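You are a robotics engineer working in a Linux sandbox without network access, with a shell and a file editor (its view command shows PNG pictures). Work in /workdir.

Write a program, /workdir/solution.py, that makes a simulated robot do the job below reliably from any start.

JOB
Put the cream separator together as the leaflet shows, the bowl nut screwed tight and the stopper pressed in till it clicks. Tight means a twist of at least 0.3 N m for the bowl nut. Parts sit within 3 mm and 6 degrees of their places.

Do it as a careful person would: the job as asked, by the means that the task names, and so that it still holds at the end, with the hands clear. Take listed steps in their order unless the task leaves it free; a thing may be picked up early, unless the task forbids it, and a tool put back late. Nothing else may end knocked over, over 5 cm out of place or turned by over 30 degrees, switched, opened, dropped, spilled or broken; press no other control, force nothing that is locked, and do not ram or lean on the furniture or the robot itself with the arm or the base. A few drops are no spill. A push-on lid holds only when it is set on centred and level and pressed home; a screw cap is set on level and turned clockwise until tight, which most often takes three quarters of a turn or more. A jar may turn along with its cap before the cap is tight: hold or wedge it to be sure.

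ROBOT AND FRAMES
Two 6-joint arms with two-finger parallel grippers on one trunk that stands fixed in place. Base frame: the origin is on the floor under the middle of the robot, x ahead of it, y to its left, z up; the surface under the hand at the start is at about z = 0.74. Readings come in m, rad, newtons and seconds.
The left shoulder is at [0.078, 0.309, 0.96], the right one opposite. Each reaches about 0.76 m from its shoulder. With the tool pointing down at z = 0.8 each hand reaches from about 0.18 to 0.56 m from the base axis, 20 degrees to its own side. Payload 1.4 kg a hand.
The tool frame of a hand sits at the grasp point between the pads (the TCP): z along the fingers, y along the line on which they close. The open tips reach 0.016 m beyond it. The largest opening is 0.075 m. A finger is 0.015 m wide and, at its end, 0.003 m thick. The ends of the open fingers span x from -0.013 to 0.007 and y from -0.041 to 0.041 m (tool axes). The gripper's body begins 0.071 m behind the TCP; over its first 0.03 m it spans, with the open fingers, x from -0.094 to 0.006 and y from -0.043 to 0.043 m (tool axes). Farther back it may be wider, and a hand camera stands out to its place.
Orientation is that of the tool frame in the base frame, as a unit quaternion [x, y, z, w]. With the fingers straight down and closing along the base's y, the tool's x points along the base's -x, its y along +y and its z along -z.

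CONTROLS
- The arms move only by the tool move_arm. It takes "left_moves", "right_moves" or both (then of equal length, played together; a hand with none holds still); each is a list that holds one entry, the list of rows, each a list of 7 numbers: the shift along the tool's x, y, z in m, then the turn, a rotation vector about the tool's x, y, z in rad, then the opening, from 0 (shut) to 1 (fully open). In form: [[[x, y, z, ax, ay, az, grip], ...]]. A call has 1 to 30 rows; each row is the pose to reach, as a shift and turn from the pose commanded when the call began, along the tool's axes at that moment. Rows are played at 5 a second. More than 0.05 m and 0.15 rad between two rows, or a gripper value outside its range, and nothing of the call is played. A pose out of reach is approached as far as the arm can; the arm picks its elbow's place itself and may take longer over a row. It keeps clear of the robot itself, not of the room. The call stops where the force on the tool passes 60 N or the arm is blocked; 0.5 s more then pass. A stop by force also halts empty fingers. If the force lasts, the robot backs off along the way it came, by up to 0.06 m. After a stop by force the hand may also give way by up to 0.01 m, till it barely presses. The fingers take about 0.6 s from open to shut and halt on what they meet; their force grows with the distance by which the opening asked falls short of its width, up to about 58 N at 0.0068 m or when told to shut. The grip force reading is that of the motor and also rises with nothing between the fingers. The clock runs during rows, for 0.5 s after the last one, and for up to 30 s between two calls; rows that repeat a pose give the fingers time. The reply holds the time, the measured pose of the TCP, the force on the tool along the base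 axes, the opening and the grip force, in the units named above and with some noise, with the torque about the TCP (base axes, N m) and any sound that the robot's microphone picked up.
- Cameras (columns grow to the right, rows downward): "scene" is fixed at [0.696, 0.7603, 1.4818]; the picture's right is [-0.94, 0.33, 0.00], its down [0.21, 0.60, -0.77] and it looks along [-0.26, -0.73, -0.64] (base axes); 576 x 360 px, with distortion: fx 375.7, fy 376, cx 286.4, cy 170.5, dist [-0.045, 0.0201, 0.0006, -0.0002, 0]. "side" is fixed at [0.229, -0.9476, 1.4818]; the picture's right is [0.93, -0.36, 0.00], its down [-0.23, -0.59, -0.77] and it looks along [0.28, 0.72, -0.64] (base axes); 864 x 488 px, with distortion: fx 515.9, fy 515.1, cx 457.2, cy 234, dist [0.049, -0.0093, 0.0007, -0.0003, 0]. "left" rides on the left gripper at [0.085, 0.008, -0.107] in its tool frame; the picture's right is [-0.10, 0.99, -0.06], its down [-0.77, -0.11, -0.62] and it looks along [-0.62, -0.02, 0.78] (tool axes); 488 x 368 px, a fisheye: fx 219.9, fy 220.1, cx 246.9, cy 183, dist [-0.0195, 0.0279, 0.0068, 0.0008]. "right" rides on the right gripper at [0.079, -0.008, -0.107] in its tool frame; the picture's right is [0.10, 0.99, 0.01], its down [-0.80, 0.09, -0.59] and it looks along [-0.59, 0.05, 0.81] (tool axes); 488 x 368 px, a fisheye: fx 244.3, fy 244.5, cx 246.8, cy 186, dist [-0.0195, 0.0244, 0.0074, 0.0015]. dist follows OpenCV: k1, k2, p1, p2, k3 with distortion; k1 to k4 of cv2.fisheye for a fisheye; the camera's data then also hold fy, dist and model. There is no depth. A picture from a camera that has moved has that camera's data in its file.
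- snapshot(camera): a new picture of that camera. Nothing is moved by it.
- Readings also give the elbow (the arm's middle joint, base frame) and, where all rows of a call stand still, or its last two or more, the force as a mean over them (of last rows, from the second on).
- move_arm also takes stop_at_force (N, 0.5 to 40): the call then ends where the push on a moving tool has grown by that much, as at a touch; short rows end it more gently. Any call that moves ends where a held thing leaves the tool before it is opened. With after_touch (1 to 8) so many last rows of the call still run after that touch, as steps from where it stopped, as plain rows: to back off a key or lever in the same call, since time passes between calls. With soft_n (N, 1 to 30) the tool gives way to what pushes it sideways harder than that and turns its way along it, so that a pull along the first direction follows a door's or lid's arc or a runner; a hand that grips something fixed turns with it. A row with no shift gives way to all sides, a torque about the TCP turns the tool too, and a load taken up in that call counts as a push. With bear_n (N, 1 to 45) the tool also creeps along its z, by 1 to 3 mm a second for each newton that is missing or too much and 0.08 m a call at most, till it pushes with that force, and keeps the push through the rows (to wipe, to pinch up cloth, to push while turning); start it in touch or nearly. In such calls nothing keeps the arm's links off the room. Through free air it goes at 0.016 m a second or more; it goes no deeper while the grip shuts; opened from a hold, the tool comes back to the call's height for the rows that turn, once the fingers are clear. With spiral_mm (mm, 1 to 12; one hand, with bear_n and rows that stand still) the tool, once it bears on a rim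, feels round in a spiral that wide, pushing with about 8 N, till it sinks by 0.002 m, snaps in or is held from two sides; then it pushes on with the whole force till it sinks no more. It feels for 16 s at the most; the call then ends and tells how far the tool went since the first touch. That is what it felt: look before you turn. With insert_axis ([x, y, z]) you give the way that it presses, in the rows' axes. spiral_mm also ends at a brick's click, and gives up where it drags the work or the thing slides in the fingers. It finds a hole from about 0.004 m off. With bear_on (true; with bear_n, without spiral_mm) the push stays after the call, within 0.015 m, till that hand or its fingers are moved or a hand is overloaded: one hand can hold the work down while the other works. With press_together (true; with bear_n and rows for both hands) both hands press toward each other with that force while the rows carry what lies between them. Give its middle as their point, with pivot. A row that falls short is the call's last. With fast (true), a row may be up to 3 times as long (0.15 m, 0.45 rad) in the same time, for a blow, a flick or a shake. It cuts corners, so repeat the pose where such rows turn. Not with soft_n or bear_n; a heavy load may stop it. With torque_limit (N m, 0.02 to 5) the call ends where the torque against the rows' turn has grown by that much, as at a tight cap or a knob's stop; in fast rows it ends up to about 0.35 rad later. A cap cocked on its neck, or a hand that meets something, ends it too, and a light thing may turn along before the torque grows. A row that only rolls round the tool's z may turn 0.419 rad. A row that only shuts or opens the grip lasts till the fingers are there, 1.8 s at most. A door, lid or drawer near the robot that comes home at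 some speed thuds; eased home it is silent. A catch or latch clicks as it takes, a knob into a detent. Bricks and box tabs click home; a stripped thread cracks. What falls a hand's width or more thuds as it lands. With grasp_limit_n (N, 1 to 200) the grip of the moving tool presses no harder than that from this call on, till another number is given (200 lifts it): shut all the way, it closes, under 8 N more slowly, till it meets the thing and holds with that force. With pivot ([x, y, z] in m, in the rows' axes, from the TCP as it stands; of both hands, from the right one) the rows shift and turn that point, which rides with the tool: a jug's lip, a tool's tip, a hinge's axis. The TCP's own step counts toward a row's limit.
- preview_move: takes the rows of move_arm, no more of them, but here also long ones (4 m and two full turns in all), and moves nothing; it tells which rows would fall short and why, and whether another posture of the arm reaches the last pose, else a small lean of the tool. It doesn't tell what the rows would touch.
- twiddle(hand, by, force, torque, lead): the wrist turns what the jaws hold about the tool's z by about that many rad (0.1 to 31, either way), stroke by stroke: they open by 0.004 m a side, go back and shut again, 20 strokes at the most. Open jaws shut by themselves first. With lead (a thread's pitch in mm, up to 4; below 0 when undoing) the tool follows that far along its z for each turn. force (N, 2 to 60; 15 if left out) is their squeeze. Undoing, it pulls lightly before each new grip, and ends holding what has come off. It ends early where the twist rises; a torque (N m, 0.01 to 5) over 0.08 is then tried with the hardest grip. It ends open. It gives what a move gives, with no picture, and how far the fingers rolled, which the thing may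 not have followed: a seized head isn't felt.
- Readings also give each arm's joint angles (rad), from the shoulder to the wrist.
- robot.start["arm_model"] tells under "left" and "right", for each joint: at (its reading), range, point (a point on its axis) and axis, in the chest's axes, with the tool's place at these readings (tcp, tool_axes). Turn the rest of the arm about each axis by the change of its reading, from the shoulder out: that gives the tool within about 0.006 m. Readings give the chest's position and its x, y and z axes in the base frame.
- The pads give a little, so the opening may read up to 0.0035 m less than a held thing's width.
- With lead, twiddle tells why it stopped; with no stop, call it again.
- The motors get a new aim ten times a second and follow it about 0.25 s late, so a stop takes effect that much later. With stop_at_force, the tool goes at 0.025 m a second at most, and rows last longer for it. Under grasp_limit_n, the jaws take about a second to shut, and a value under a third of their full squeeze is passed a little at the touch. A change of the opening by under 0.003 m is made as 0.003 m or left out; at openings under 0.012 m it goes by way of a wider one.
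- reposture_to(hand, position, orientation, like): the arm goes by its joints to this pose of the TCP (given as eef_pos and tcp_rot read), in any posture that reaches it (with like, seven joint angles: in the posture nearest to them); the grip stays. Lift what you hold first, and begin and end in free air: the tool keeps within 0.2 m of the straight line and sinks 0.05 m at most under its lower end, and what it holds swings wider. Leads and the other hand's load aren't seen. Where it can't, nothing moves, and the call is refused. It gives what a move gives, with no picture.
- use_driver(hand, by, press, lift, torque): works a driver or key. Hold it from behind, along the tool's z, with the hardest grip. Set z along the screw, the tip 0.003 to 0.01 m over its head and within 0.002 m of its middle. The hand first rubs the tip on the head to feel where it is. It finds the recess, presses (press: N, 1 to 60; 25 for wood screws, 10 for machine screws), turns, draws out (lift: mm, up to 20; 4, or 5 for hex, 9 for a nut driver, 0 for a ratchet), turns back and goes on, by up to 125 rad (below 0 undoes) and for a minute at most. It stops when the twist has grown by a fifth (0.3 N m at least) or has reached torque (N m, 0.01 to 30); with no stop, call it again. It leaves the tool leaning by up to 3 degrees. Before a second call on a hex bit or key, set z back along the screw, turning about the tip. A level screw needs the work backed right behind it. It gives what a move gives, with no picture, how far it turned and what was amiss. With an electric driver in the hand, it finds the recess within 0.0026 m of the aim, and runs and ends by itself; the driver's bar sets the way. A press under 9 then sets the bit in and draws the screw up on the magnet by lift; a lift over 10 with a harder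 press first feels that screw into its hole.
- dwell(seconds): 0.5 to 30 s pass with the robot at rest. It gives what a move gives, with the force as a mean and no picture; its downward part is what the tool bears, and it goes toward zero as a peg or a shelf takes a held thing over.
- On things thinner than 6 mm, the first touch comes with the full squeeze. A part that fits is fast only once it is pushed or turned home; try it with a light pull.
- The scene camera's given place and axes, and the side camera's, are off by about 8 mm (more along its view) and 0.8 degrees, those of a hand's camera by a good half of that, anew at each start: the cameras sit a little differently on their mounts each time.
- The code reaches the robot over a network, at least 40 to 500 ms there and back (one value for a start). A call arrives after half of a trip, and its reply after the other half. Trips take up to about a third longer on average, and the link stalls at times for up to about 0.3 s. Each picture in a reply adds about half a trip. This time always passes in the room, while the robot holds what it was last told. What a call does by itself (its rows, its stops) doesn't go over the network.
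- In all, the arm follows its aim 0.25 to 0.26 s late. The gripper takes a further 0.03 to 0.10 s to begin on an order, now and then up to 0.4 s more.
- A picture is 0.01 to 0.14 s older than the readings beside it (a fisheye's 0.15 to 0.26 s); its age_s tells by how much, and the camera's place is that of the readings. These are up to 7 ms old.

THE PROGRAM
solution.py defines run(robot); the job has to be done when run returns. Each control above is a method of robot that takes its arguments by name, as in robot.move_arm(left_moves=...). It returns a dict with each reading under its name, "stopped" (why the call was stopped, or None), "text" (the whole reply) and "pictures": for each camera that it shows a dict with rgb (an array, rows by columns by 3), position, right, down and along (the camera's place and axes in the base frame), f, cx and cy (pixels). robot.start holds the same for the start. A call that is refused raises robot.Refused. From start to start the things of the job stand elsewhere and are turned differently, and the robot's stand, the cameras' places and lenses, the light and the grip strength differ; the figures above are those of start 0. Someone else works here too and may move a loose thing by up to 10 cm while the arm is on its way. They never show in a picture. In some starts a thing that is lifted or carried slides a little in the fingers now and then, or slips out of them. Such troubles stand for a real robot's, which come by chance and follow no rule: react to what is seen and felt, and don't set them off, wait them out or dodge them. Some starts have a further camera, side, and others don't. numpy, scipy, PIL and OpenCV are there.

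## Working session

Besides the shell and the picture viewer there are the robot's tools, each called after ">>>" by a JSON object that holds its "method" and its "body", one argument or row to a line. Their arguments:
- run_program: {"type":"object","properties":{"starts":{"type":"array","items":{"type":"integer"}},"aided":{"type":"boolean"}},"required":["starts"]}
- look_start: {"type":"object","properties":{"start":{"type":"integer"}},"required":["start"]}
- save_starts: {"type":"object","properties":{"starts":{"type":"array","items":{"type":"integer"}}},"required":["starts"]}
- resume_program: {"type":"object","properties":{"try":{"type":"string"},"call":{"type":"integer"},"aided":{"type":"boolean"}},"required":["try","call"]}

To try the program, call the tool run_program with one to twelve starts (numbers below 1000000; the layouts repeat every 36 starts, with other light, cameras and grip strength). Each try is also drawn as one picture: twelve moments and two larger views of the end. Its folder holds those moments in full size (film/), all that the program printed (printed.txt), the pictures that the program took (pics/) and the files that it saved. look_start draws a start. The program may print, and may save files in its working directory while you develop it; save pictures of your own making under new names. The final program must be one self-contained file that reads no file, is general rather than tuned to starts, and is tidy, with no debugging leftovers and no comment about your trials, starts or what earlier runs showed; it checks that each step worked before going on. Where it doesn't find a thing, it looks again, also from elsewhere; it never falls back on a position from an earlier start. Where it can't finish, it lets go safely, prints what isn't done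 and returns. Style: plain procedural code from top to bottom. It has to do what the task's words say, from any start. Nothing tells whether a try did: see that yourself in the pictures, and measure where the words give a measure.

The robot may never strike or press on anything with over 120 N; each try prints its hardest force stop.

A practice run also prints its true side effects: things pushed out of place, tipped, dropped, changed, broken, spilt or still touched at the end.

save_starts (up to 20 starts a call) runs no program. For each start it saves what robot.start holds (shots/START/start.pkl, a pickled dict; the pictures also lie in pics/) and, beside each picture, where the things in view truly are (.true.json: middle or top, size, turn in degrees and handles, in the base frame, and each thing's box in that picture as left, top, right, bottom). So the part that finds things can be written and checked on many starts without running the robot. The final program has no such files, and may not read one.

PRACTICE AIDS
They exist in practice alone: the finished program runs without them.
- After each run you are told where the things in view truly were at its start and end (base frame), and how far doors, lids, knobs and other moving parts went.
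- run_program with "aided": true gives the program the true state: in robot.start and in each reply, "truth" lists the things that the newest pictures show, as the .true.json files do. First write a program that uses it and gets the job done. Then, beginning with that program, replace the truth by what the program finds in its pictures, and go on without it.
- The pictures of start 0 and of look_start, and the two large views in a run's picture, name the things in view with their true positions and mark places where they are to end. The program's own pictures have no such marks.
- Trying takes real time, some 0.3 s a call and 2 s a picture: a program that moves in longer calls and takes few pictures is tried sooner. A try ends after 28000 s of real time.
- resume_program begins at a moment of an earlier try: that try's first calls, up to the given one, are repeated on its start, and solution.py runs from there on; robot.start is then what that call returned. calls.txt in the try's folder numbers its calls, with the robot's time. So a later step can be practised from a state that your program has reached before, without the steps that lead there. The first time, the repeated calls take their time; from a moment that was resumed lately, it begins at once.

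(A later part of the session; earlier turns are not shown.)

```bash
cd /workdir/dev; cat src/d_find.py
```

```text
# ---------------------------------------------------------------- finding things

SURVEY = [(0.30, 0.25, 1.00, 0.1, 0.05), (0.30, 0.30, 0.98, -1.3, 0.0), (0.25, 0.14, 0.98, 0.3, -0.1),
          (0.34, 0.00, 1.00, -0.1, 0.6), (0.40, 0.10, 1.04, -0.6, 0.5), (0.53, 0.10, 1.02, -0.3, 0.5),
          (0.47, 0.19, 1.00, -1.1, 0.4), (0.54, 0.34, 1.01, 0.0, 0.38), (0.48, 0.42, 1.00, 0.6, 0.25),
          (0.28, 0.36, 0.98, 1.2, 0.0)]
CELL = 0.0025
GRID = np.dstack(np.meshgrid(np.arange(0.12, 0.96, CELL), np.arange(-0.8, 0.72, CELL)))
RINGS = {"spindle": [(34, 3), (27, 4.5), (8.5, 66)], "disc": [(29, 0.7), (14, 17), (8.5, 17)],
         "top disc": [(29, 1), (11.8, 30), (9.4, 30)], "hood": [(33.5, 23), (16, 53), (9.2, 53)],
         "nut": [(14.5, 10), (9, 12)], "milk spout": [(55, 43), (51.8, 43), (22.5, 48)],
         "cream spout": [(55, 30), (51.8, 30), (18, 25)], "float chamber": [(55, 46), (51.8, 46), (27, 22)],
         "float": [(24, 9), (24, 3), (7, 23)], "hopper": [(100, 81), (96.8, 81), (53.2, 10)],
         "stopper": [(11.8, 81), (11.8, 70), (10, 17)]}
BY_SIZE = ("hopper", "cream spout", "milk spout", "float chamber", "top disc", "disc", "stopper", "hood", "spindle",
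           "float", "nut")
YELLOW = ("top disc", "nut", "cream spout")
RACKED = {"disc": 26, "top disc": 26, "stopper": 24}


def recall(picture):
    """Sets the arms' readings to those of a picture."""
    for hand in SIDES:
        if (arms[hand]["q"] != picture["arms"][hand]["q"]).any():
            shake(hand, picture["arms"][hand]["q"])
        arms[hand].update(picture["arms"][hand])


def sight(picture, thing):
    """Updates a thing from a picture. Gives how well it matched, or None if it is out of sight."""
    seen = measure(picture, thing)
    if convincing(seen):
        believe(seen)
    return seen and seen["match"] * (seen["surprise"] < 30)


def from_above(picture, height):
    """The picture laid flat on a level plane, and how well it shows each spot of that plane."""
    recall(picture)
    camera = camera_pose(picture["hand"])
    plane = np.dstack([GRID, np.full(GRID.shape[:2], height)])
    pixels = project(picture, apply(inv(camera), plane))
    some = plane[2::4, 2::4]
    free = ~concealed(some.reshape(-1, 3), camera[:3, 3], arm_blocks("left") + arm_blocks("right") + TRUNK)
    free = cv2.resize(free.reshape(some.shape[:2]).astype(np.float32), GRID.shape[1::-1]) > 0.9
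    quality = np.minimum(1, 4 * (0.3 / norm(plane - camera[:3, 3])) ** 4) * free * in_view(picture, pixels)
    return sample(picture["image"], pixels), quality.astype(np.float32), camera[:3, 3]


def peaks(score, count, apart):
    score, found = score.copy(), []
    for _ in range(count):
        found.append(GRID[np.unravel_index(score.argmax(), score.shape)])
        score[norm(GRID - found[-1]) < apart] = -np.inf
    return found


def ring_votes(views, kind, lift):
    """For each spot of the table, how well the circles of a thing that stood there would show."""
    votes, weights, scale = 0, 0.7, known["x"][SCALE]
    for (field, quality, eye), (radius, height) in itertools.product(views, RINGS[kind]):
        grown = 1 / (1 - (lift + height) * MM * scale / (eye[2] - known["x"][TABLE]))
        size = radius * MM * scale * grown / CELL
        x, y = np.meshgrid(*[np.arange(-int(size) - 3, int(size) + 4)] * 2)
        ring, angle = np.exp(-(np.hypot(x, y) - size) ** 2), 2 * np.arctan2(y, x)
        ring /= ring.sum()
        vote = cv2.filter2D(field[0], -1, ring * np.cos(angle)) + cv2.filter2D(field[1], -1, ring * np.sin(angle))
        vote[[0, -1], :] = vote[:, [0, -1]] = 0
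        cells = (eye[:2] + (GRID - eye[:2]) * grown - GRID[0, 0]) / CELL
        votes = votes + sample(vote, cells)
        weights = weights + sample(cv2.blur(quality, (int(2 * size),) * 2), cells)
    return votes / weights


def pipe_heading(pictures, kind, spot):
    """The turn of a spout at which its pipe shows best."""
    angles, score = np.arange(0, 2 * np.pi, 0.03), 0
    sides = np.array([(0, y, z) for y in (-7, 7) for z in range(8, 72, 6)]) * MM
    poses = scaled(frame(*spot, rz=angles), known["x"][SCALE]) @ SHAPES[kind]["solids"][1]["place"]
    for picture in pictures:
        recall(picture)
        camera = camera_pose(picture["hand"])
        pixels, ahead = (project(picture, apply(inv(camera) @ poses, sides + [0, 0, k])) for k in (0, MM))
        hidden = concealed(apply(poses, sides).reshape(-1, 3), camera[:3, 3], arm_blocks(picture["hand"]))
        aligned = (edges_at(picture, 1.0, pixels) * edge_weights((ahead - pixels)[..., ::-1] * [1, -1])).sum(2)
        aligned *= in_view(picture, pixels) & ~hidden.reshape(aligned.shape)
        score = score + aligned.reshape(len(angles), 2, -1).mean(2).min(1)
    return angles[np.argmax(score)]


def radius_of(kind):
    return SHAPES[kind]["solids"][0]["profile"][:, 0].max() * known["x"][SCALE]


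def height_of(kind):
    return SHAPES[kind]["solids"][0]["profile"][:, 1].max() * known["x"][SCALE]


def snapshot_of_knowledge():
    return known["x"].copy(), known["P"].copy(), [dict(thing) for thing in things], list(things)


def restore(saved):
    known["x"], known["P"], things[:] = saved[0].copy(), saved[1].copy(), saved[3]
    for thing, copy in zip(things, saved[2]):
        thing.update(copy)


def restore_best(trials):
    """Of these pairs of a score and a snapshot, goes on with the best; gives its score."""
    score, saved = max(trials, key=lambda trial: trial[0])
    restore(saved)
    return score


def overall(matches):
    matches = [match for match in matches if match is not None]
    return sum(matches) / (len(matches) + 0.5)


def warmth(picture, thing):
    """How yellow the visible points of a thing look: near 0.8 for brass, 0.3 for steel, below 0 for blue."""
    r, z = SHAPES[thing["kind"]]["solids"][0]["profile"].T
    ring = np.c_[r[1:] + r[:-1], 0 * r[1:], z[1:] + z[:-1]] / 2 * size_of(thing)
    points = apply(pose_of(thing) @ frame(rz=np.arange(12) * np.pi / 6), ring).reshape(-1, 3)
    camera = camera_pose(picture["hand"])
    pixels = project(picture, apply(inv(camera), points))
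    red, _, blue = sample(picture["rgb"], pixels[None])[0].T + 5.0
    return (1 - blue / red)[in_view(picture, pixels) & ~concealed(points, camera[:3, 3], screens_for(thing))]


def try_out(kind, pose, pictures, sigma):
    """Adds a thing at about this pose and follows it through the pictures; gives how well shape and colour match."""
    thing, matches, colours = add_thing(kind, "table", pose, sigma), [], []
    for picture in pictures:
        recall(picture)
        matches.append(sight(picture, thing))
        if kind != "stopper":
            colours.extend(warmth(picture, thing))
    wrong = (np.median(colours) - 0.55) * (-1 if kind in YELLOW else 1) if colours else -1
    return overall(matches) * np.interp(wrong, [-0.05, 0.1], [1, 0.5])


def keep_best(kind, tries, sigma, count):
    """Tries each pose in its pictures and keeps up to count things that match."""
    trials, before = [], snapshot_of_knowledge()
    for pose, pictures in tries:
        trials.append((try_out(kind, pose, pictures, sigma), pose_of(things[-1]), pictures))
        restore(before)
    trials.sort(key=lambda trial: -trial[0])
    say(kind, [(round(float(t[0]), 2), *t[1][:2, 3].round(2).tolist()) for t in trials[count - 1:count + 2]])
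    for score, pose, pictures in trials:
        taken = any(t["kind"] == kind and norm(pose_of(t)[:2, 3] - pose[:2, 3]) < 0.03 for t in things)
        if count and score > 0.25 and not taken:
            try_out(kind, pose, pictures, sigma)
            count -= 1


def open_table():
    """The spots that are neither under the trunk nor under or behind the leaflet, whose drawings show the parts."""
    spots = GRID[..., 0] > 0.16
    if named("leaflet"):
        local = apply(inv(pose_of(named("leaflet"))), GRID @ np.eye(2, 3))
        spots &= (abs(local[..., :2] - [0.2, 0]) > 0.21).any(2)
    return spots


def find(kind, pictures, views, lifts):
    """Looks for the missing parts of a kind, standing upright at one of these heights over the table."""
    tries = []
    for lift in lifts:
        votes = ring_votes(views, kind, lift) * open_table()
        for other in things:
            if SHAPES[other["kind"]]["solids"] and not (other["kind"] == "peg" and lift == RACKED.get(kind)):
                votes[norm(GRID - pose_of(other)[:2, 3]) < 0.8 * (radius_of(other["kind"]) + radius_of(kind))] = -1
        for spot in peaks(votes, 14 if "disc" in kind else 8, radius_of(kind)):
            cell = tuple(np.round((spot - GRID[0, 0]) / CELL).astype(int)[::-1])
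            rank = [-cv2.blur(view[1], (15, 15))[cell] / np.hypot(norm(view[2][:2] - spot), 0.14) for view in views]
            best = [pictures[k] for k in np.argsort(rank)[:5]]
            spot = (*spot, known["x"][TABLE] + mm(lift))
            tries.append((frame(*spot, rz=pipe_heading(best, kind, spot) if "spout" in kind else 0.0), best))
    keep_best(kind, tries, STANDING, missing(kind))


def lock_on_base(pictures):
    """First calibration of an arm: finds the red base in one picture and follows it through the others."""
    trials, before = [], snapshot_of_knowledge()
    for first in range(len(pictures)):
        ordered = pictures[first:] + pictures[:first]
        if not named("base"):
            flat, quality, _ = from_above(ordered[0], known["x"][TABLE] + 0.09)
            red = np.clip((flat[..., 0] - flat[..., 1]) / flat[..., 0] - 0.1, 0, 0.12) * (quality > 0.2)
            spot = peaks(cv2.GaussianBlur(red, (0, 0), 0.03 / CELL), 1, 0)[0]
            add_thing("base", "table", frame(*spot, known["x"][TABLE]), STANDING * [5, 5, 1, 1, 1, 1])
        score = 0
        for picture in ordered:
            recall(picture)
            score += sight(picture, named("base")) or 0
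        trials.append((score, snapshot_of_knowledge()))
        restore(before)
    say('base', [round(float(t[0]), 2) for t in trials])
    return restore_best(trials) > 0.8


def flatten(pictures):
    views = []
    for picture in pictures:
        flat, quality, eye = from_above(picture, known["x"][TABLE])
        views.append((edge_field(flat).transpose(2, 0, 1)[:2] * quality, quality, eye))
    return views


def review(pictures):
    """Runs the filter afresh over the pictures, looking for each thing where it is now thought to be."""
    known["P"] = np.diag(np.r_[0.05, 0.008, ARM_SIGMA, ARM_SIGMA, np.zeros(len(known["x"]) - 66)] ** 2)
    for thing in things:
        known["P"][thing["at"], thing["at"]] = STANDING ** 2
    lasting = np.r_[ARM["left"][:26], ARM["right"][:26]]
    pull = known["x"][lasting] / known["P"][lasting, lasting]
    for picture in pictures[::2]:
        recall(picture)
        fingers = add_thing("fingers", picture["hand"], hand_pose(picture["hand"]), np.zeros(6))
        sight(picture, fingers)
        forget(fingers)
        known["x"], known["P"] = known["x"][:-6], known["P"][:-6, :-6]
    for picture in pictures:
        recall(picture)
        take_in(picture)
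    known["x"] -= known["P"][:, lasting] @ pull


def take_in(picture):
    """Updates all things near the camera. The first one fixes the camera, so others lead if the rest fit badly."""
    eye = camera_pose(picture["hand"])[:3, 3]
    for thing in things:
        thing["match"] = None
    near = [t for t in things if t["kind"] in ("base", *ORDER) and norm(pose_of(t)[:3, 3] - eye) < 0.5]
    near.sort(key=lambda t: norm(pose_of(t)[:3, 3] - eye) / radius_of(t["kind"]))
    trials, before = [], snapshot_of_knowledge()
    for lead in range(4):
        restore(before)
        for thing in near[lead:lead + 1] + near[:lead] + near[lead + 1:]:
            thing["match"] = sight(picture, thing)
        near = [t for t in near if lead or t["match"] is not None]
        matches = [t["match"] or 0 for t in near]
        trials.append((sum(matches), snapshot_of_knowledge()))
        if lead + 1 >= len(near) or min(matches[:5]) > 0.35:
            break
    restore_best(trials)


def edge_votes(pictures, poses, points, tangents, blur):
    """For each pose, how well these outline points lie on edges in the pictures."""
    score = np.zeros(len(poses))
    for picture, first in itertools.product(pictures, range(0, len(poses), 4000)):
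        recall(picture)
        relative = np.float32(inv(camera_pose(picture["hand"])) @ poses[first:first + 4000])
        pixels, ahead = (project(picture, apply(relative, np.float32(points + k * tangents))) for k in (0, MM))
        aligned = edges_at(picture, blur, pixels) * edge_weights((ahead - pixels)[..., ::-1] * [1, -1])
        score[first:first + 4000] += (aligned.sum(2) * in_view(picture, pixels)).mean(1)
    return score


def find_leaflet(pictures):
    """The leaflet's stand leans behind the parts; the arms have to keep off it."""
    rng = np.random.default_rng(0)
    tries = rng.uniform([0.5, -0.5, -0.3, 0.92], [0.95, 0.5, 0.3, 1.08], (30000, 4))
    for blur in (4.0, 4.0, 2.0):
        poses = frame(*tries.T[:2], known["x"][TABLE], rz=tries[:, 2])
        poses[:, :3, :3] *= tries[:, 3, None, None]
        best = tries[np.argsort(-edge_votes(pictures, poses, *outline("leaflet", np.zeros(3), 0.06), blur))[:20]]
        tries = rng.normal(best, [0.005, 0.008, 0.02, 0.02], (100, 20, 4)).reshape(-1, 4)
    x, y, turn, size = best[0]
    add_thing("leaflet", "table", frame(x, y, known["x"][TABLE], rz=turn), STANDING)["size"] = size


def place_rack():
    """The rack is a board with a peg for each disc and for the stopper."""
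    poses = [pose_of(thing) for thing in things if thing["kind"] in RACKED]
    spots = np.float32([pose[:2, 3] for pose in poses if pose[2, 3] > known["x"][TABLE] + 0.018])
    if len(spots) >= 6:
        middle, sides, angle = cv2.minAreaRect(spots)
        turn = (angle + 90 * (sides[0] > sides[1])) * DEG
        add_thing("rack", "table", frame(*middle, known["x"][TABLE], rz=turn), STANDING)


def look_round():
    """Pictures of the whole table by both hands; each round takes them from other places."""
    rng, pictures = np.random.default_rng(known["rounds"]), []
    scatter = np.array([0.03, 0.04, 0.02, 0.3, 0.1]) * min(known["rounds"], 1)
    known["rounds"] += 1
    for hand, side in SIDES.items():
        park(OTHER[hand])
        for x, y, z, yaw, pitch in SURVEY + rng.uniform(-scatter, scatter, (len(SURVEY), 5)):
            steps = np.arange(3)
            poses = frame(x, side * y, z + 0.03 * steps[:, None]) @ attitude(side * yaw, pitch + 0.15 * steps)
            q = joints_for(hand, poses.reshape(-1, 4, 4))
            q = q[(leeway(q) > 0) & (room(hand, q) > 0.035)]
            path = route(hand, q[0]) if len(q) else None
            if path is not None:
                play(hand, paced(path), OPEN)
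                pictures.append(photograph(hand))
    return pictures


def calibrate(pictures):
    """Finds the base and the large parts, and with them the errors of both arms."""
    things.clear()
    known["x"] = np.r_[1, 0.74, np.zeros(64)]
    review(pictures)
    for hand in SIDES:
        own = [picture for picture in pictures if picture["hand"] == hand]
        own.sort(key=lambda picture: abs(hand_pose(hand, picture["arms"][hand]["q"])[1, 3]))
        if not lock_on_base(own[:4]):
            things.clear()
            return
    views = flatten(pictures)
    for kind in BY_SIZE[:4]:
        find(kind, pictures, views, [0])
    for _ in range(2):
        review(pictures)


def missing(kind):
    loose = [thing for thing in things if thing["kind"] == kind and not thing["home"]]
    return ORDER.count(kind) - known["done"].count(kind) - len(loose)


def drop_stale(pictures):
    """Forgets the loose parts that are no longer where they were."""
    loose = [(thing, []) for thing in things if thing["parent"] == "table" and thing["kind"] in ORDER]
    for picture in pictures:
        recall(picture)
        doubt_place(picture["hand"], 0.001)
        take_in(picture)
        for thing, matches in loose:
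            matches.append(thing["match"])
    for thing, matches in loose:
        if overall(matches) < 0.22 and any(match is not None for match in matches):
            forget(thing)


def survey():
    """Looks over the table and finds the parts that are not accounted for."""
    pictures, fresh = look_round(), not known["done"] and len(things) < 12
    if fresh:
        calibrate(pictures)
    else:
        drop_stale(pictures)
    if named("base"):
        views = flatten(pictures)
        if not named("leaflet"):
            find_leaflet(pictures)
        for kind in filter(missing, BY_SIZE):
            find(kind, pictures, views, [RACKED.get(kind, 0)])
        if not named("rack"):
            place_rack()
        if fresh:
            review(pictures)
            known["area"] = cv2.convexHull(np.float32([pose_of(thing)[:2, 3] for thing in things]))
        for kind in filter(missing, BY_SIZE):
            find(kind, pictures, views, {0, 10, RACKED.get(kind, 0)})
    recall(pictures[-1])
```

```bash
cd /workdir/dev; cat src/e_handle.py
```

```text
# ---------------------------------------------------------------- choosing grips and views

# Ways to hold each part: offset from its axis, height of the fingertips, width there, and room left for the approach.
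GRIPS = {"spindle": [(0, 36, 17.6, 24)], "disc": [(0, -7, 58, 20)], "top disc": [(0, 19, 23.6, 24)],
         "hood": [(0, 43.5, 32, 24)], "float": [(0, 12, 13.6, 18)],
         "nut": [(0, 3, 29, 24), (0, 7, 29, 16), (11, 7, 6.5, 10), (-11, 7, 6.5, 10)],
         "milk spout": [(53.4, 30, 3.2, 7), (-53.4, 30, 3.2, 7)],
         "cream spout": [(53.4, 18, 3.2, 10), (-53.4, 18, 3.2, 10)],
         "float chamber": [(53.4, 27, 3.2, 18), (-53.4, 27, 3.2, 18)],
         "hopper": [(0, 12, 24.4, 22), (98.4, 54, 3.2, 20), (-98.4, 54, 3.2, 20)],
         "stopper": [(0, 64, 23.4, 24)]}
# Where each part sits: the part that centres it, the height of its foot over that one's foot, the height over
# its seat at which it meets its guide, and for a spout the turn of its pipe against the base.
SEATS = {"spindle": ("base", 98.3, 9, None), "disc": ("spindle", 6.4, 46, None),
         "top disc": ("spindle", 5.6, 47, None), "hood": ("spindle", 4.8, 21, None),
         "nut": ("spindle", 58, 10, None), "milk spout": ("base", 98, 7, 110 * DEG),
         "cream spout": ("milk spout", 36.2, 7, -110 * DEG), "float chamber": ("cream spout", 23.8, 7, None),
         "float": ("float chamber", 19, 4, None), "hopper": ("float chamber", 40, 7, None),
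         "stopper": ("hopper", 9.5, 15, None)}
DISC_PITCH = 3.0
SCREWED = ("spindle", "nut")
STACKED = ("milk spout", "cream spout", "float chamber", "hopper")
PITCHES = np.arange(-5, 71, 5) * DEG
TURNS = np.arange(0, 360, 7.5) * DEG


def mm(length):
    """A length on the separator, at its present size."""
    return length * MM * known["x"][SCALE]


def resting(thing):
    """A thing's pose, taken as upright unless it clearly leans."""
    pose = pose_of(thing)
    return pose if lean(pose) > 0.06 else frame(*pose[:3, 3], rz=heading(pose))


def stack():
    return [thing for thing in things if "base" in (thing["kind"], thing["parent"])]


def piled(kind):
    """How far the discs that are on already raise a part's seat."""
    return mm(DISC_PITCH) * known["done"].count("disc") * ("disc" in kind)


def seat_of(kind):
    support, height, _, turn = SEATS[kind]
    below, base = pose_of(named(support)), pose_of(named("base"))
    slack = 0.001 if kind in STACKED else 0.0003
    middle = below[:2, 3] + np.clip(base[:2, 3] - below[:2, 3], -slack, slack)
    return frame(*middle, below[2, 3] + mm(height) + piled(kind), rz=heading(base) + (turn or 0))


def entry_height(kind):
    return mm(SEATS[kind][2]) - piled(kind)


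def clear_height(thing):
    """Height over its seat at which a part is clear of the separator."""
    tops = [pose_of(t)[2, 3] + height_of(t["kind"]) for t in stack() if t is not thing]
    return max(max(tops) - seat_of(thing["kind"])[2, 3], entry_height(thing["kind"])) + 0.014


def grip_pose(grip, pitch, turn):
    """The tool in the part's frame, with the middle of the fingertips' pads on the place that they hold."""
    drop = 0.0065 * np.cos(pitch) + 0.008 * np.sin(abs(pitch))
    pad = frame(rz=turn) @ frame(y=mm(grip[0]), z=mm(grip[1]) + drop) @ attitude(0, pitch)
    return pad @ frame(0.001, 0, -0.0095)


def opening(grip):
    return min(OPEN, mm(grip[2]) + grip[3] * MM)


def approach_height(kind, grip):
    """From how far over its grip the hand comes down on a part."""
    top = mm(25) if kind == "hopper" and not grip[0] else height_of(kind)
    return top - mm(grip[1]) + 0.018


def ease(hand, tools, width, close_by, rise):
    """How easily a hand takes each tool pose, and that much higher: 1 is with ease, 0 or less not at all.

    The fingers, and what they hold, may come near the table and the things in close_by.
    """
    flat = tools.reshape(-1, 4, 4)
    both = np.stack([flat, frame(z=rise) @ flat])
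    q = joints_for(hand, both)
    spare = np.minimum(leeway(q), (q[..., 2] - LOWEST[2]) / 2).min(0)
    result = np.interp(spare, [-1, 0, 0.04, 0.28], [-1, 0, 0.05, 1])
    able = result > 0
    if able.any():
        blocks = hand_blocks(hand, width)
        body = apply(both[:, able], cloud_of_blocks(blocks[:4]))
        fingers = apply(both[:, able], np.vstack([cloud_of_blocks(blocks[4:]), held_cloud(hand)]))
        arm = cloud_of_blocks(link_blocks(hand, q[:, able])[1:])
        far = bodies(t for t in things if t["parent"] not in SIDES and not any(t is c for c in close_by)) + TRUNK
        every = far + bodies(close_by)
        clear = np.min([distances(body, every), distances(arm, every) - 0.006, distances(fingers, far, False)], (0, 1))
        result[able] = np.minimum(result[able], np.interp(clear / MM, [-99, -4, 0, 4, 17], [-1, 0, 0.008, 0.04, 1]))
    for failed in [goal for arm, goal in known["shunned"] if arm == hand]:
        result *= 1 - 0.9 * np.exp(-4 * norm(q[1] - failed) ** 2) * (result > 0)
    return (result * (1 - 0.12 * norm(q[0, :, 4:]) * (result > 0))).reshape(tools.shape[:-2])


def fit_of_hand(hand, kind, grip):
    """For each pitch, how well the hand keeps off the part itself and off the chamber that a float goes into."""
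    blocks = hand_blocks(hand, opening(grip))
    walls = [(SHAPES[kind]["solids"][0], scaled(np.eye(4), known["x"][SCALE]))]
    if kind == "float":
        walls.append((SHAPES["float chamber"]["solids"][0], scaled(frame(z=-mm(SEATS[kind][1])), known["x"][SCALE])))
    points = apply(grip_pose(grip, PITCHES, 0), cloud_of_blocks(blocks[:4] + blocks[8:]))
    return np.clip((distances(points, walls, table=False) - 0.003) / 0.01, 0, 1)


def grip_ease(hand, kind, pose, close_by, rise):
    """The ease of every grip, pitch and turn for a part at a pose."""
    table = []
    for grip in GRIPS[kind]:
        tools = pose @ grip_pose(grip, PITCHES[:, None], TURNS)
        worth = fit_of_hand(hand, kind, grip) * (1 - 0.4 * abs(PITCHES - 15 * DEG)) * (1 - 0.006 * abs(grip[0]))
        off_pipe = abs(wrap(TURNS + np.sign(grip[0]) * np.pi / 2)) > 0.7 * ("spout" in kind) - 0.01
        reach = ease(hand, tools, opening(grip), close_by, max(rise, approach_height(kind, grip)))
        table.append(np.maximum(reach, 0) * worth[:, None] * off_pipe)
    return np.array(table)


def seat_ease(hand, thing):
    """The ease of the grips at a part's seat; one that is turned there needs the firmest and room for a stroke."""
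    kind = thing["kind"]
    there = grip_ease(hand, kind, seat_of(kind), stack() + [thing], entry_height(kind) + 0.014)
    if kind in SCREWED:
        there[1:] = 0
        return np.minimum.accumulate([np.roll(there, k, 2) for k in range(14)])[4:].mean(0)
    return there


def easiest(kind, start, here, there):
    """The easiest way between two places: its ease, the hand, the grip, the hold, and the part's turn on the way.

    A spout that cannot be turned far enough in one go is put down as near to its right turn as can be.
    """
    options, spins = [], wrap(TURNS - TURNS[:, None])
    for hand in SIDES:
        both = 1 / (1 / (here[hand][..., None] + 1e-9) + 1 / (there[hand][:, :, None] + 1e-9))
        if "spout" in kind:
            both *= np.where(abs(spins) < 0.01, 1, 0.5 * np.exp(-abs(spins)))
        both *= max(0.1, 1 - 0.9 * norm(start[:2, 3] - SHOULDER[hand][:2, 3]))
        g, p, t, u = np.unravel_index(both.argmax(), both.shape)
        grip = GRIPS[kind][g]
        options.append((both[g, p, t, u], hand, grip, grip_pose(grip, PITCHES[p], TURNS[t]), spins[t, u]))
    return max(options, key=lambda option: option[0])


def free_spots(thing):
    """Some places on the table, among those of the parts, where a thing can stand."""
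    rng = np.random.default_rng(len(known["x"]))
    x, y, turn = rng.uniform([0.2, -0.45, -np.pi], [0.6, 0.45, np.pi], (600, 3)).T
    spots = frame(x, y, known["x"][TABLE], rz=turn)
    spots = spots[[cv2.pointPolygonTest(known["area"], spot, False) > 0 for spot in zip(x, y)]]
    others = bodies(t for t in things if t is not thing)
    clear = distances(apply(scaled(spots, size_of(thing)), cloud_of(thing["kind"])), others, table=False)
    return spots[clear > 0.018][:16]


def under(pose):
    """The rack and the peg on which a part at this pose stands, if it does."""
    if pose[2, 3] < known["x"][TABLE] + 0.005:
        return []
    return [t for t in things
            if t["kind"] == "rack" or t["kind"] == "peg" and norm(pose_of(t)[:2, 3] - pose[:2, 3]) < 0.015]


def best_place(thing, places, close_by, rise, enough):
    """Of these places for a held part, one that suits the arm, or None; turns it there no more than need be."""
    spins = wrap(TURNS)
    tools = bringing(thing, places[:, None] @ frame(rz=spins))
    easy = ease(thing["parent"], tools, opening(thing["grip"]), close_by, rise).clip(0, enough) * np.exp(-abs(spins))
    if not easy.any():
        return None
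    place, turn = np.unravel_index(easy.argmax(), easy.shape)
    thing["spin"] += spins[turn]
    if turn: say('RESPIN', spins[turn] / DEG, easy.max())
    return places[place]


def choose(thing):
    """How to take a part: hand, grip, hold and turn, and a spot on the table if it has to stop over there."""
    kind, start = thing["kind"], resting(thing)
    beside = stack() if thing["parent"] == "base" else [thing] + under(start)
    here = {hand: grip_ease(hand, kind, start, beside, 0) for hand in SIDES}
    there = {hand: seat_ease(hand, thing) for hand in SIDES}
    best, *way = *easiest(kind, start, here, there), None
    for spot in free_spots(thing) if best < 0.025 else []:
        stop = {hand: grip_ease(hand, kind, spot, [thing], 0.035) for hand in SIDES}
        first, second = easiest(kind, start, here, stop), easiest(kind, spot, stop, there)
        worth = 1 / (1 / first[0] + 3 / second[0])
        if worth > best:
            best, way = worth, [*first[1:], spot]
    say('choose', kind, round(best, 3), way[0], way[1][0], round((np.pi - lean(way[2])) / DEG), round(way[3] / DEG), way[4] is not None and way[4][:2, 3] * 1e3)
    if best < 0.0002:
        if thing["parent"] == "table":
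            forget(thing)
        raise Trouble("neither hand can take the %s" % kind)
    return way


def look(hand):
    picture = photograph(hand)
    take_in(picture)
    say('  look', hand, [(t['kind'][:7], round(float(t['match']), 2)) for t in things if t.get('match') is not None and (t['match'] < .2 or t['parent'] != 'table')])
    return picture


def view(hand, points, without=(), elevation=0.6):
    """Takes a free hand's camera to where it sees these points well, unless it does so already."""
    rng, middle, count = np.random.default_rng(0), points.mean(0), 1500
    ray = unit(np.c_[-rng.uniform(0.0, 0.45, count), rng.uniform(-0.35, 0.35, count), np.ones(count)])
    offset = mount(hand)[:3, 3] + ray * rng.uniform(0.16, 0.34, (count, 1))
    turned = attitude(rng.uniform(-2, 2, count), rng.uniform(-0.1, 1.4, count))
    q = joints_for(hand, frame(*middle) @ turned @ frame(*-offset.T))
    q = np.vstack([arms[hand]["q"], q[leeway(q) > 0.05][:300]])
    cameras = hand_pose(hand, q) @ mount(hand)
    towards, other = cameras[:, :3, 3] - middle, unit(camera_pose(OTHER[hand])[:2, 3] - middle[:2])
    merit = -4 * norm(towards) - 1.5 * abs(np.arcsin(unit(towards)[:, 2]) - elevation) - 0.15 * abs(q[:, 4])
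    merit -= 0.6 * (unit(towards[:, :2]) @ other) ** 2 * bool(held_by(OTHER[hand]))
    merit[0] += 0.25
    merit[room(hand, q) < np.r_[0.03, np.full(len(q) - 1, 0.045)]] = -np.inf
    screens = surroundings(hand, without)
    own, picture = hand_blocks(hand, arms[hand]["width"]), known["robot"].start["pictures"][hand]
    best = np.argsort(-merit)[:70]
    for k in best:
        fingers = [(b, hand_pose(hand, q[k]) @ place) for b, place in own]
        shown = in_view(picture, project(picture, apply(inv(cameras[k]), points)))
        merit[k] += 3 * np.mean(shown & ~concealed(points, cameras[k, :3, 3], screens + fingers))
    best = best[merit[best].argmax()]
    if best and np.isfinite(merit[best]):
        path = route(hand, q[best])
        if path is not None:
            play(hand, paced(path))


def view_thing(hand, thing, elevation=0.6):
    points = apply(scaled(pose_of(thing), size_of(thing)), cloud_of(thing["kind"]))
    view(hand, points[::len(points) // 30 + 1], [thing], elevation)
```

```bash
cd /workdir/dev; sed -n 1,330p src/f_fit.py
```

```text
# ---------------------------------------------------------------- picking and placing

IN_HAND = np.array([0.0015, 0.0005, 0.0015, 0.025, 0.05, 0.025])
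JUST_PUT = np.array([0.0015, 0.0015, 0.003, 0.03, 0.03, 0.03])
SEATED = np.array([0.0005, 0.0005, 0.0008, 0.003, 0.003, 0.02])


def go(hand, pose, width=None):
    goal = joints_for(hand, pose)
    known["goal"] = hand, goal
    if leeway(goal) < -0.012:
        raise Trouble("a pose is out of reach")
    if room(hand, goal[None], arm_blocks(OTHER[hand]), table=False)[0] < 0.03:
        park(OTHER[hand])
    travel(hand, goal, width)


def rise(hand, height, speed=0.25):
    """Takes the tool straight up, as far as the arm reaches."""
    poses = frame(z=np.linspace(0, height, 25)) @ hand_pose(hand)
    reached = np.r_[leeway(joints_for(hand, poses[1:])) > -0.01, False].argmin()
    if reached:
        glide(hand, poses[reached], speed)


def gripping(hand):
    return arms[hand]["width"] > 0.0003 and arms[hand]["order"] == 0


def close_on(thing, hand, grip):
    """Shuts the fingers and checks by their width that they have the part."""
    set_fingers(hand, 0)
    say(' shut', arms[hand]["width"], round(mm(grip[2]), 4))
    if not (gripping(hand) and -0.0045 < arms[hand]["width"] - mm(grip[2]) < 0.0015):
        set_fingers(hand, opening(grip))
        raise Trouble("the fingers missed the %s" % thing["kind"])


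def take_hold(thing, hand, grip, hold):
    kind = thing["kind"]
    above = frame(z=approach_height(kind, grip))
    go(hand, above @ resting(thing) @ hold, opening(grip))
    doubt_place(hand, 0.002)
    look(hand)
    say('pick', kind, hand, thing["match"], untwist(inv(above @ resting(thing) @ hold) @ hand_pose(hand)) * 1e3)
    if (thing["match"] or 0) < 0.25 and not thing["home"]:
        forget(thing)
        raise Trouble("the %s is not where it was" % kind)
    settle(hand, above @ resting(thing) @ hold, 0.2 * grip[3] * MM)
    glide(hand, resting(thing) @ hold, 0.2)
    look(hand)
    say(' down', thing["match"], untwist(inv(resting(thing) @ hold) @ hand_pose(hand)) * 1e3)
    if (hand_pose(hand) - resting(thing) @ hold)[2, 3] > 0.007:
        raise Trouble("the fingers do not get down round the %s" % kind)
    settle(hand, resting(thing) @ hold, 0.0018)
    close_on(thing, hand, grip)
    if thing["parent"] == "table":
        thing["origin"] = spot = resting(thing)
        if kind in RACKED and spot[2, 3] > known["x"][TABLE] + 0.018 and len(under(spot)) < 2:
            add_thing("peg", "table", frame(*spot[:2, 3], known["x"][TABLE]), STANDING)
    tool = hand_pose(hand)
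    aside = (inv(tool) @ pose_of(thing) @ hold)[1, 3]
    attach(thing, hand, tool @ frame(y=-aside) @ inv(tool) @ pose_of(thing), np.zeros(6))
    loosen(thing, IN_HAND / 2)
    thing.update(grip=grip, hold=hold, lifted=False, mishaps=0)


def between_pads(thing):
    hand = thing["parent"]
    x, z = np.mgrid[-9:7:3, -5:17:3].reshape(2, -1) * MM
    pads = np.array([np.c_[x, 0 * x + side * arms[hand]["width"] / 2, z] for side in (1, -1)])
    return distances(apply(hand_pose(hand), pads), bodies([thing]), table=False).max() < 0.003


def seek_in_fingers(picture, thing, held):
    """Searches for a part that may have slid far down, or swung round, from where it was held."""
    tool, pads = hand_pose(thing["parent"]), frame(z=0.0095)
    trials = [(1.45 * max(thing["match"] or 0, 0.2), snapshot_of_knowledge())]
    for slide, swing in itertools.product(np.arange(0, 0.04, 0.008), np.arange(-0.6, 0.7, 0.3)):
        restore(trials[0][1])
        slid = inv(tool) @ frame(z=-slide) @ tool @ held
        attach(thing, thing["parent"], tool @ pads @ frame(ry=swing) @ inv(pads) @ slid, np.zeros(6))
        loosen(thing, IN_HAND * 2.5)
        thing["match"] = sight(picture, thing)
        if between_pads(thing) and (pose_of(thing) - tool @ held)[2, 3] < 0.005:
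            trials.append((thing["match"] or 0, snapshot_of_knowledge()))
    restore_best(trials)
    say('WIDE', trials[0][0], max([0] + [t[0] for t in trials[1:]]))


def check_hold(thing):
    """Sees how a part lies in the fingers, since it may have slid; tells whether it is still held well."""
    hand = thing["parent"]
    if not gripping(hand):
        raise Trouble("the %s has slipped out" % thing["kind"])
    held, picture = inv(hand_pose(hand)) @ pose_of(thing), photograph(hand)
    trials, before = [], snapshot_of_knowledge()
    for looseness in (0.25, 1.0):
        restore(before)
        loosen(thing, IN_HAND * looseness)
        take_in(picture)
        trials.append(((thing["match"] or 0) - 0.07 * looseness, snapshot_of_knowledge()))
    restore_best(trials)
    if (thing["match"] or 0) < (0.22 if thing["kind"] == "disc" else 0.36):
        seek_in_fingers(picture, thing, held)
    moved = untwist(inv(hand_pose(hand)) @ pose_of(thing) @ thing["hold"])
    say(' hold', thing["match"], moved * 1e3, arms[hand]["width"], true_of(thing))
    return norm(moved[:3]) < 0.012 and norm(moved[3:]) < 0.25


def bringing(thing, pose):
    """The tool's pose that has the held thing at this pose."""
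    return pose @ frame(rz=thing["spin"]) @ inv(pose_of(thing)) @ hand_pose(thing["parent"])


def over_seat(thing, height):
    return bringing(thing, seat_of(thing["kind"]) @ frame(z=height))


def off_seat(thing):
    """A thing's shift from its seat, its lean and its turn."""
    pose = inv(seat_of(thing["kind"])) @ pose_of(thing)
    return np.r_[pose[:3, 3], lean(pose), heading(pose)]


def in_guide(thing):
    off = off_seat(thing)
    return norm(off[:2]) < 0.005 and off[2] < entry_height(thing["kind"]) - 0.0005 and off[3] < 0.15


def line_up(thing):
    """Brings a held part to just over its guide, checked by both hands' cameras."""
    hand, entry = thing["parent"], entry_height(thing["kind"])
    heights = np.linspace(clear_height(thing), entry + 0.01, 9)
    height = heights[np.minimum(leeway(joints_for(hand, over_seat(thing, heights))), 0.1).argmax()]
    go(hand, over_seat(thing, height))
    check_hold(thing)
    tell('above', thing)
    settle(hand, over_seat(thing, min(height, entry + 0.02)), 0.004)
    glide(hand, over_seat(thing, entry + 0.008), 0.3)
    view_thing(OTHER[hand], thing)
    look(OTHER[hand])
    tell('other', thing)
    if (thing["match"] or 0) < 0.25:
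        check_hold(thing)
    settle(hand, over_seat(thing, entry + 0.003), 0.001)
    tell('entry', thing)


def sink(thing, height):
    """Lowers a part to this height over its seat without leaning on it; tells whether it got there."""
    for beyond in (0.0005, 0.0035):
        r = glide(thing["parent"], over_seat(thing, height - beyond), 0.12, touching=True)
        tell('lowered', thing, r)
        if off_seat(thing)[2] < height + 0.002:
            break
    return off_seat(thing)[2] < height + 0.0025


def lower(thing, height):
    """Lets a part down its guide; if it catches on the way, looks again and feels round."""
    hand, angle = thing["parent"], np.linspace(0, 3 * np.pi, 49)
    for radius in (0, 0.002, 0.004, 0, 0.006, 0.009):
        if sink(thing, height):
            return
        say('WIGGLE', radius)
        if radius:
            reach = radius * np.minimum(1, np.minimum(angle, angle[::-1]) / 1.5)
            glide(hand, over_seat(thing, max(off_seat(thing)[2] - 0.003, height)), force=2.0)
            sweep(hand, frame(reach * np.cos(angle), reach * np.sin(angle)) @ aimed_pose(hand), 0.07, force=2.0)
        else:
            glide(hand, over_seat(thing, off_seat(thing)[2] + 0.002), 0.1)
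            check_hold(thing)
            look(OTHER[hand])
            tell('relook', thing)
    if not sink(thing, height + 0.0015):
        raise Trouble("the %s does not go down" % thing["kind"])


def jostle():
    """Allows for each ring of the separator having shifted and turned a little, with all that rests on it."""
    rings = [thing for kind in ORDER[ORDER.index("milk spout"):] for thing in stack() if thing["kind"] == kind]
    for level in range(len(rings)):
        spread = np.zeros((3, len(known["x"])))
        for thing in rings[level:]:
            spread[:2, thing["at"][:3]] = 0.0004 * pose_of(thing)[:2, :3]
            spread[2, thing["at"][5]] = 0.04 * ("spout" in thing["kind"])
        known["P"] += spread.T @ spread


def let_go(thing, parent, pose):
    """Takes the strain off the arm, opens the fingers and draws them up; the part is left at about this pose."""
    hand = thing["parent"]
    if arms[hand]["touching"]:
        glide(hand, hand_pose(hand), touching=True)
    set_fingers(hand, opening(thing["grip"]))
    attach(thing, parent, pose, JUST_PUT if parent == "base" else STANDING)
    jostle()
    rise(hand, approach_height(thing["kind"], thing["grip"]))
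    look(hand)
    thing["best"] = thing["match"] or 0
    look(OTHER[hand])
    thing["best"] = max(thing["best"], thing["match"] or 0)
    tell('released %.2f' % thing["best"], thing)


def leave_on_seat(thing):
    off = off_seat(thing)
    height = 0 if thing["kind"] in ("disc", "float", "stopper") else off[2]
    let_go(thing, "base", seat_of(thing["kind"]) @ frame(z=height, rz=off[4]))


def set_down(thing, spot=None):
    """Puts a held part on this spot; failing that, a disc goes back on its peg and another part on a free spot."""
    hand, place = thing["parent"], None
    if spot is None and "disc" in thing["kind"]:
        spot = thing["origin"]
    if spot is not None:
        place = best_place(thing, spot[None], under(spot), 0.03, 0.02)
    if place is None:
        place = best_place(thing, free_spots(thing), [], 0.03, 0.5)
    if place is None:
        raise Trouble("there is no place to put the %s down" % thing["kind"])
    if norm(pose_of(thing)[:3, 3] - place[:3, 3]) > 0.035:
        go(hand, bringing(thing, frame(z=0.03) @ place))
        check_hold(thing)
    settle(hand, bringing(thing, frame(z=max(pose_of(thing)[2, 3] - place[2, 3], 0.005)) @ place), 0.002)
    glide(hand, bringing(thing, frame(z=-0.003) @ place), 0.15, touching=True)
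    let_go(thing, "table", frame(*pose_of(thing)[:2, 3], place[2, 3], rz=heading(pose_of(thing))))


# ---------------------------------------------------------------- turning and pressing

TIGHT = 0.55


def about(thing, angle):
    """A turn about the upright through a thing."""
    foot = frame(*pose_of(thing)[:3, 3])
    return foot @ frame(rz=angle) @ inv(foot)


def free_turn(hand, thing, way):
    """How far the hand can turn about a thing on the separator: anticlockwise if way is 1, clockwise if -1."""
    angles = way * np.arange(0, 181, 2.5) * DEG
    tool = hand_pose(hand) if held_by(hand) else resting(thing) @ thing["hold"]
    easy = ease(hand, about(thing, angles) @ tool, 0.05, stack(), 0.004)
    reached = np.minimum.accumulate(easy) > min(easy[0], 0.05) - 0.01
    return way * np.max(abs(angles) * (reached & (easy >= min(0.15, 0.6 * easy[reached].max()))))


def grip_anew(thing):
    """Opens the fingers round a part that stands on the separator, turns back and grips it again."""
    hand, height = thing["parent"], off_seat(thing)[2]
    set_fingers(hand, opening(thing["grip"]))
    attach(thing, "base", seat_of(thing["kind"]) @ frame(z=height, rz=off_seat(thing)[4]), SEATED * 2)
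    back = free_turn(hand, thing, 1)
    sweep(hand, about(thing, np.linspace(0, back, 25)) @ line_to(hand, resting(thing) @ thing["hold"]), 1.1)
    thing["rest"] = thing["rest"] @ frame(rz=back)
    look(hand)
    settle(hand, resting(thing) @ thing["hold"], 0.0015)
    tell('anew', thing)
    close_on(thing, hand, thing["grip"])
    attach(thing, hand, pose_of(thing), np.zeros(6))
    loosen(thing, IN_HAND / 3)
    thing["spin"] = off_seat(thing)[4]


def stroke(thing, angle, speed, torque):
    """Turns a held part on its seat under a light push; tells whether the twist reached this torque."""
    hand = thing["parent"]
    if not arms[hand]["force"]:
        glide(hand, over_seat(thing, off_seat(thing)[2] - 0.001), force=2.5)
    poses = about(thing, np.linspace(0, angle, 33)) @ aimed_pose(hand)
    reply = sweep(hand, poses, speed, force=2.5, torque_limit=torque)
    thing["spin"] = off_seat(thing)[4]
    tell('stroke %.0f' % (angle / DEG), thing, reply)
    return bool(reply["stopped"])


def turn_onto_shaft(spindle):
    """Turns the spindle until its socket drops onto the motor's square shaft."""
    lower(spindle, entry_height("spindle"))
    for _ in range(16):
        if off_seat(spindle)[2] < 0.0045:
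            break
        angle = free_turn(spindle["parent"], spindle, -1)
        if angle > -5 * DEG:
            grip_anew(spindle)
        else:
            stroke(spindle, max(angle, -12 * DEG), 0.3, 0.25)
    lower(spindle, 0)


def pull_tight(nut):
    """Winds up the wrist against the nut in small steps; gives the twist that the nut bears."""
    hand, twists = nut["parent"], [0, 0]
    while min(twists[-2:]) < TIGHT and len(twists) < 14:
        reply = sweep(hand, about(nut, np.linspace(0, -0.025, 5)) @ aimed_pose(hand), 0.2, touching=True)
        twists.append(reply[hand + "_torque"][2])
    say('  twists', twists[2:], reply[hand + "_finger_force"])
    return min(twists[-2:])


def screw_tight(nut):
    nut.update(lifted=False, spin=off_seat(nut)[4])
    for _ in range(70):
        angle = free_turn(nut["parent"], nut, -1)
        if stroke(nut, angle, 0.5 if off_seat(nut)[2] < 0.003 else 1.1, 0.3):
            if free_turn(nut["parent"], nut, -1) > -0.3:
                grip_anew(nut)
            if pull_tight(nut) > 0.7 * TIGHT:
                if off_seat(nut)[2] < 0.0035:
                    nut["tight"] = True
                    return
                say('COCKED')
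                stroke(nut, free_turn(nut["parent"], nut, 1), 0.5, 1.0)
        grip_anew(nut)
    raise Trouble("the nut does not get tight")


def best_hold(thing, grip, holds, push):
    """The hand and the hold for working on a part of the separator, pushing down with up to this force."""
    options, tools = [], resting(thing) @ holds
    for hand in SIDES:
        q = joints_for(hand, tools)
        merit = ease(hand, tools, opening(grip), stack(), approach_height(thing["kind"], grip))
        merit = np.minimum(merit, leeway(q + push * give(q)) / 0.2 + 0.3).clip(0, 0.5)
```

```bash
cd /workdir/dev; sed -n 331,600p src/f_fit.py
```

```text
        merit *= np.exp(-abs(q[:, 4]) - 0.6 * abs(lean(tools) - 155 * DEG))
        options.append((merit.max(), hand, holds[merit.argmax()]))
    merit, hand, hold = max(options, key=lambda option: option[0])
    say('best hold', thing["kind"], merit, hand, 180 - lean(hold) / DEG)
    if merit <= 0:
        raise Trouble("neither hand can work on the %s" % thing["kind"])
    return hand, grip, hold


def take_knob(stopper, push):
    grip = GRIPS["stopper"][0]
    take_hold(stopper, *best_hold(stopper, grip, grip_pose(grip, PITCHES[:, None], TURNS).reshape(-1, 4, 4), push))
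    return stopper["parent"]


def press_home(stopper):
    """Grips the stopper's knob and pushes it straight down, each time harder, until it clicks."""
    hand = take_knob(stopper, 50)
    play(hand, [arms[hand]["aim"]] * 5, force=14.0)
    for peak in (26, 38, 45, 50):
        if known["clicked"] or off_seat(stopper)[2] < -0.025:
            break
        ramp = np.linspace(14, peak, peak // 5)
        reply = play(hand, [arms[hand]["q"]] * (2 * len(ramp) + 1), force=np.r_[ramp, peak, ramp[::-1]])
        tell('press %d w %.4f' % (peak, arms[hand]["width"]), stopper, reply)
    play(hand, [arms[hand]["q"]] * 3, force=6.0)
    play(hand, [arms[hand]["q"]] * 3, touching=True)
    tell('relaxed', stopper)
    leave_on_seat(stopper)


def off_axis(thing):
    return pose_of(thing)[:2, 3] - pose_of(named("base"))[:2, 3]


def centre(stopper):
    """Draws the hopper, by its stopper, back over the base's axis; the rings' play adds up."""
    hand = take_knob(stopper, 0)
    goal = off_axis(stopper) - off_axis(named("hopper"))
    for _ in range(8):
        miss = goal - off_axis(stopper)
        if norm(miss) > 0.0007:
            r = glide(hand, frame(*unit(miss) * 0.0015) @ aimed_pose(hand), 0.1, touching=True)
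            say('  centre', miss * 1e3, r[hand + '_contact_force'])
    for kind in ("float chamber", "float", "hopper"):
        attach(named(kind), "base", frame(*-off_axis(named(kind))) @ pose_of(named(kind)), SEATED * 2)
    leave_on_seat(stopper)


def straighten(spout):
    """Turns a spout that has been dragged round back to its place, by its pipe."""
    reach, _, height = SHAPES[spout["kind"]]["solids"][1]["place"][:3] @ [0, 0, 0.06, 1] / MM
    grip = (0, height - 10, 14, 20)
    take_hold(spout, *best_hold(spout, grip, frame(mm(reach)) @ grip_pose(grip, PITCHES, np.pi), 0))
    hand = spout["parent"]
    sweep(hand, about(spout, np.linspace(0, -off_seat(spout)[4], 9)) @ aimed_pose(hand), 0.1, touching=True)
    leave_on_seat(spout)
    pin(spout)


# ---------------------------------------------------------------- the job

def pin(thing):
    off = off_seat(thing)
    attach(thing, "base", seat_of(thing["kind"]) @ frame(*off[:3] * 0.6, rz=off[4]), SEATED)


def pick(thing):
    """Takes a part up, and puts it down again if it slides or has to stop over for another grip."""
    hand, grip, hold, thing["spin"], spot = choose(thing)
    on_table = thing["parent"] == "table"
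    take_hold(thing, hand, grip, hold)
    thing["lifted"] = True
    rise(hand, 0.035 if on_table else clear_height(thing))
    if not check_hold(thing) and on_table:
        say('SLID')
        thing["spin"], spot = 0, thing["origin"]
    if spot is not None:
        set_down(thing, spot)


def fit(thing):
    """Takes a held part to its seat, or puts it down if this grip will not do."""
    kind = thing["kind"]
    if thing["mishaps"] > 2 or best_place(thing, seat_of(kind)[None], stack(), entry_height(kind) + 0.01, 0.02) is None:
        return set_down(thing)
    line_up(thing)
    if kind == "spindle":
        turn_onto_shaft(thing)
    elif kind == "nut":
        lower(thing, entry_height("nut"))
        screw_tight(thing)
    elif kind == "float":
        settle(thing["parent"], over_seat(thing, 0.0025), 0.0007)
        tell('hover', thing)
    else:
        if entry_height(kind) > 0.018:
            lower(thing, entry_height(kind) - 0.007)
        lower(thing, {"disc": 0.014, "stopper": 0.007}.get(kind, 0))
    return leave_on_seat(thing)


def advance(thing):
    """Does the next step for a part that is not yet in its place."""
    entered = thing["parent"] == "base" and in_guide(thing)
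    if thing["parent"] in SIDES:
        fit(thing)
    elif entered and thing["kind"] == "stopper":
        press_home(thing)
    elif entered and thing["kind"] == "nut":
        take_hold(thing, *choose(thing)[:3])
        screw_tight(thing)
        leave_on_seat(thing)
    else:
        pick(thing)


def inspect(thing):
    """Looks again, with both hands, for a part that should be on the separator."""
    attach(thing, "base", seat_of(thing["kind"]) @ frame(z=0.002, rz=thing["spin"]), JUST_PUT * [3, 3, 2, 3, 3, 4])
    thing["best"] = 0
    for hand in SIDES:
        view_thing(hand, thing)
        look(hand)
        thing["best"] = max(thing["best"], thing["match"] or 0)
    tell('INSPECTED %.2f' % thing["best"], thing)


def is_home(thing):
    kind = thing["kind"]
    if thing["parent"] != "base":
        return False
    if thing["best"] < 0.3:
        inspect(thing)
    if thing["best"] < 0.3:
        forget(thing)
        raise Trouble("the %s is not on the separator" % kind)
    off = off_seat(thing)
    if kind == "stopper":
        return known["clicked"] and in_guide(thing)
    placed = norm(off[:2]) < (0.0017 if kind == "float" else 0.0028) and off[2] < 0.003 and off[3] < 4 * DEG
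    return placed and ("spout" not in kind or abs(off[4]) < 3 * DEG) and (kind != "nut" or thing["tight"])


def back_off():
    """After a step has failed, gets both hands clear and sees whether a held part is still there."""
    for hand in SIDES:
        thing = held_by(hand)
        if thing or arms[hand]["touching"]:
            play(hand, [arms[hand]["q"]] * 4, touching=True)
        at_seat = thing and norm(off_seat(thing)[:2]) < 0.03
        if thing and not gripping(hand):
            say('LOST', thing["kind"], pose_of(thing)[:3, 3] * 1e3, arms[hand]["width"])
            attach(thing, "base", seat_of(thing["kind"]), JUST_PUT)
            thing["best"] = 0
            if not at_seat:
                forget(thing)
            set_fingers(hand, opening(thing["grip"]))
            rise(hand, 0.04)
        elif at_seat and not thing["lifted"]:
            leave_on_seat(thing)
        elif thing:
            thing["mishaps"] += 1
            rise(hand, max(clear_height(thing) - off_seat(thing)[2], 0.002) if at_seat else 0.02)
        elif room(hand, arms[hand]["q"][None])[0] < 0.02:
            rise(hand, 0.04)


def attempt(step, *arguments):
    """Does a step and gives its result; if it fails, the hands back off and that posture is shunned for a while."""
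    try:
        if known["stuck"]:
            back_off()
            known["stuck"] = False
        return step(*arguments)
    except (Trouble, known["robot"].Refused) as trouble:
        say('TROUBLE', trouble)
        print("A step failed: %s." % str(trouble).split(";")[0])
        known["shunned"].append(known["goal"])
        known["stuck"] = True
        return None


def work_on(kind):
    """Does one step towards getting a part of this kind into its place; tells whether it is there."""
    loose = [thing for thing in things if thing["kind"] == kind and not thing["home"]]
    if missing(kind) and not any(thing["parent"] != "table" for thing in loose):
        return survey()
    thing = max(loose, key=lambda thing: (thing["parent"] != "table", pose_of(thing)[0, 3]))
    if not is_home(thing):
        return advance(thing)
    for covered in [t for t in stack() if t["kind"] == "disc" and t["home"]]:
        forget(covered)
    pin(thing)
    thing["home"] = True
    known["done"].append(kind)
    say('HOME', kind)
    return True


def true_up(closely):
    """Corrects a spout that has been dragged round, or the hopper if it is off the axis; tells whether all was well."""
    spouts = [thing for kind in ("milk spout", "cream spout") for thing in stack() if thing["kind"] == kind]
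    for hand, spout in zip(SIDES, spouts):
        if closely or abs(off_seat(spout)[4]) > 3 * DEG:
            pipe_pose = scaled(pose_of(spout), size_of(spout)) @ SHAPES[spout["kind"]]["solids"][1]["place"]
            view(hand, apply(pipe_pose, np.outer(np.linspace(0, 0.07, 8), [0, 0, 1])), [spout], 0.4)
            jostle()
            look(hand)
            tell('check ' + spout["kind"], spout)
    for spout in spouts:
        if abs(off_seat(spout)[4]) > 3.5 * DEG:
            return straighten(spout)
    say('axis', *[(off_axis(t) * 1e3) for t in stack()])
    if known["done"] == ORDER and norm(off_axis(named("hopper"))) > 0.002:
        return centre(named("stopper"))
    return True


def get_ready():
    for hand in SIDES:
        if hand_pose(hand)[2, 3] < 0.97:
            rise(hand, 0.99 - hand_pose(hand)[2, 3], 1.0)
    survey()
    return not any(map(missing, ORDER))


def install(kind):
    """Gets a part of this kind into its place, trying again where a step fails; tells whether it is there."""
    known.update(shunned=[], clicked=False)
    rounds = known["rounds"]
    for _ in range(24):
        if attempt(work_on, kind):
            return True
        if known["rounds"] > rounds + 4 or len(known["shunned"]) > 9:
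            break
    return False


def clear_hands():
    for hand in SIDES:
        if held_by(hand):
            set_down(held_by(hand))
    for hand in [*SIDES] * 2:
        park(hand)
    return True


def run(robot):
    begin(robot)
    true = True
    any(attempt(get_ready) for _ in range(3))
    for kind in ORDER:
        if not install(kind):
            break
        true = any(attempt(true_up, tries or kind == "stopper") for tries in range(6))
    any(attempt(clear_hands) for _ in range(4))
    left = ORDER[len(known["done"]):] + ["lining up the spouts and the hopper"] * (not true)
    print("Not done: " + ", ".join(left) if left else "The separator is put together.")
```

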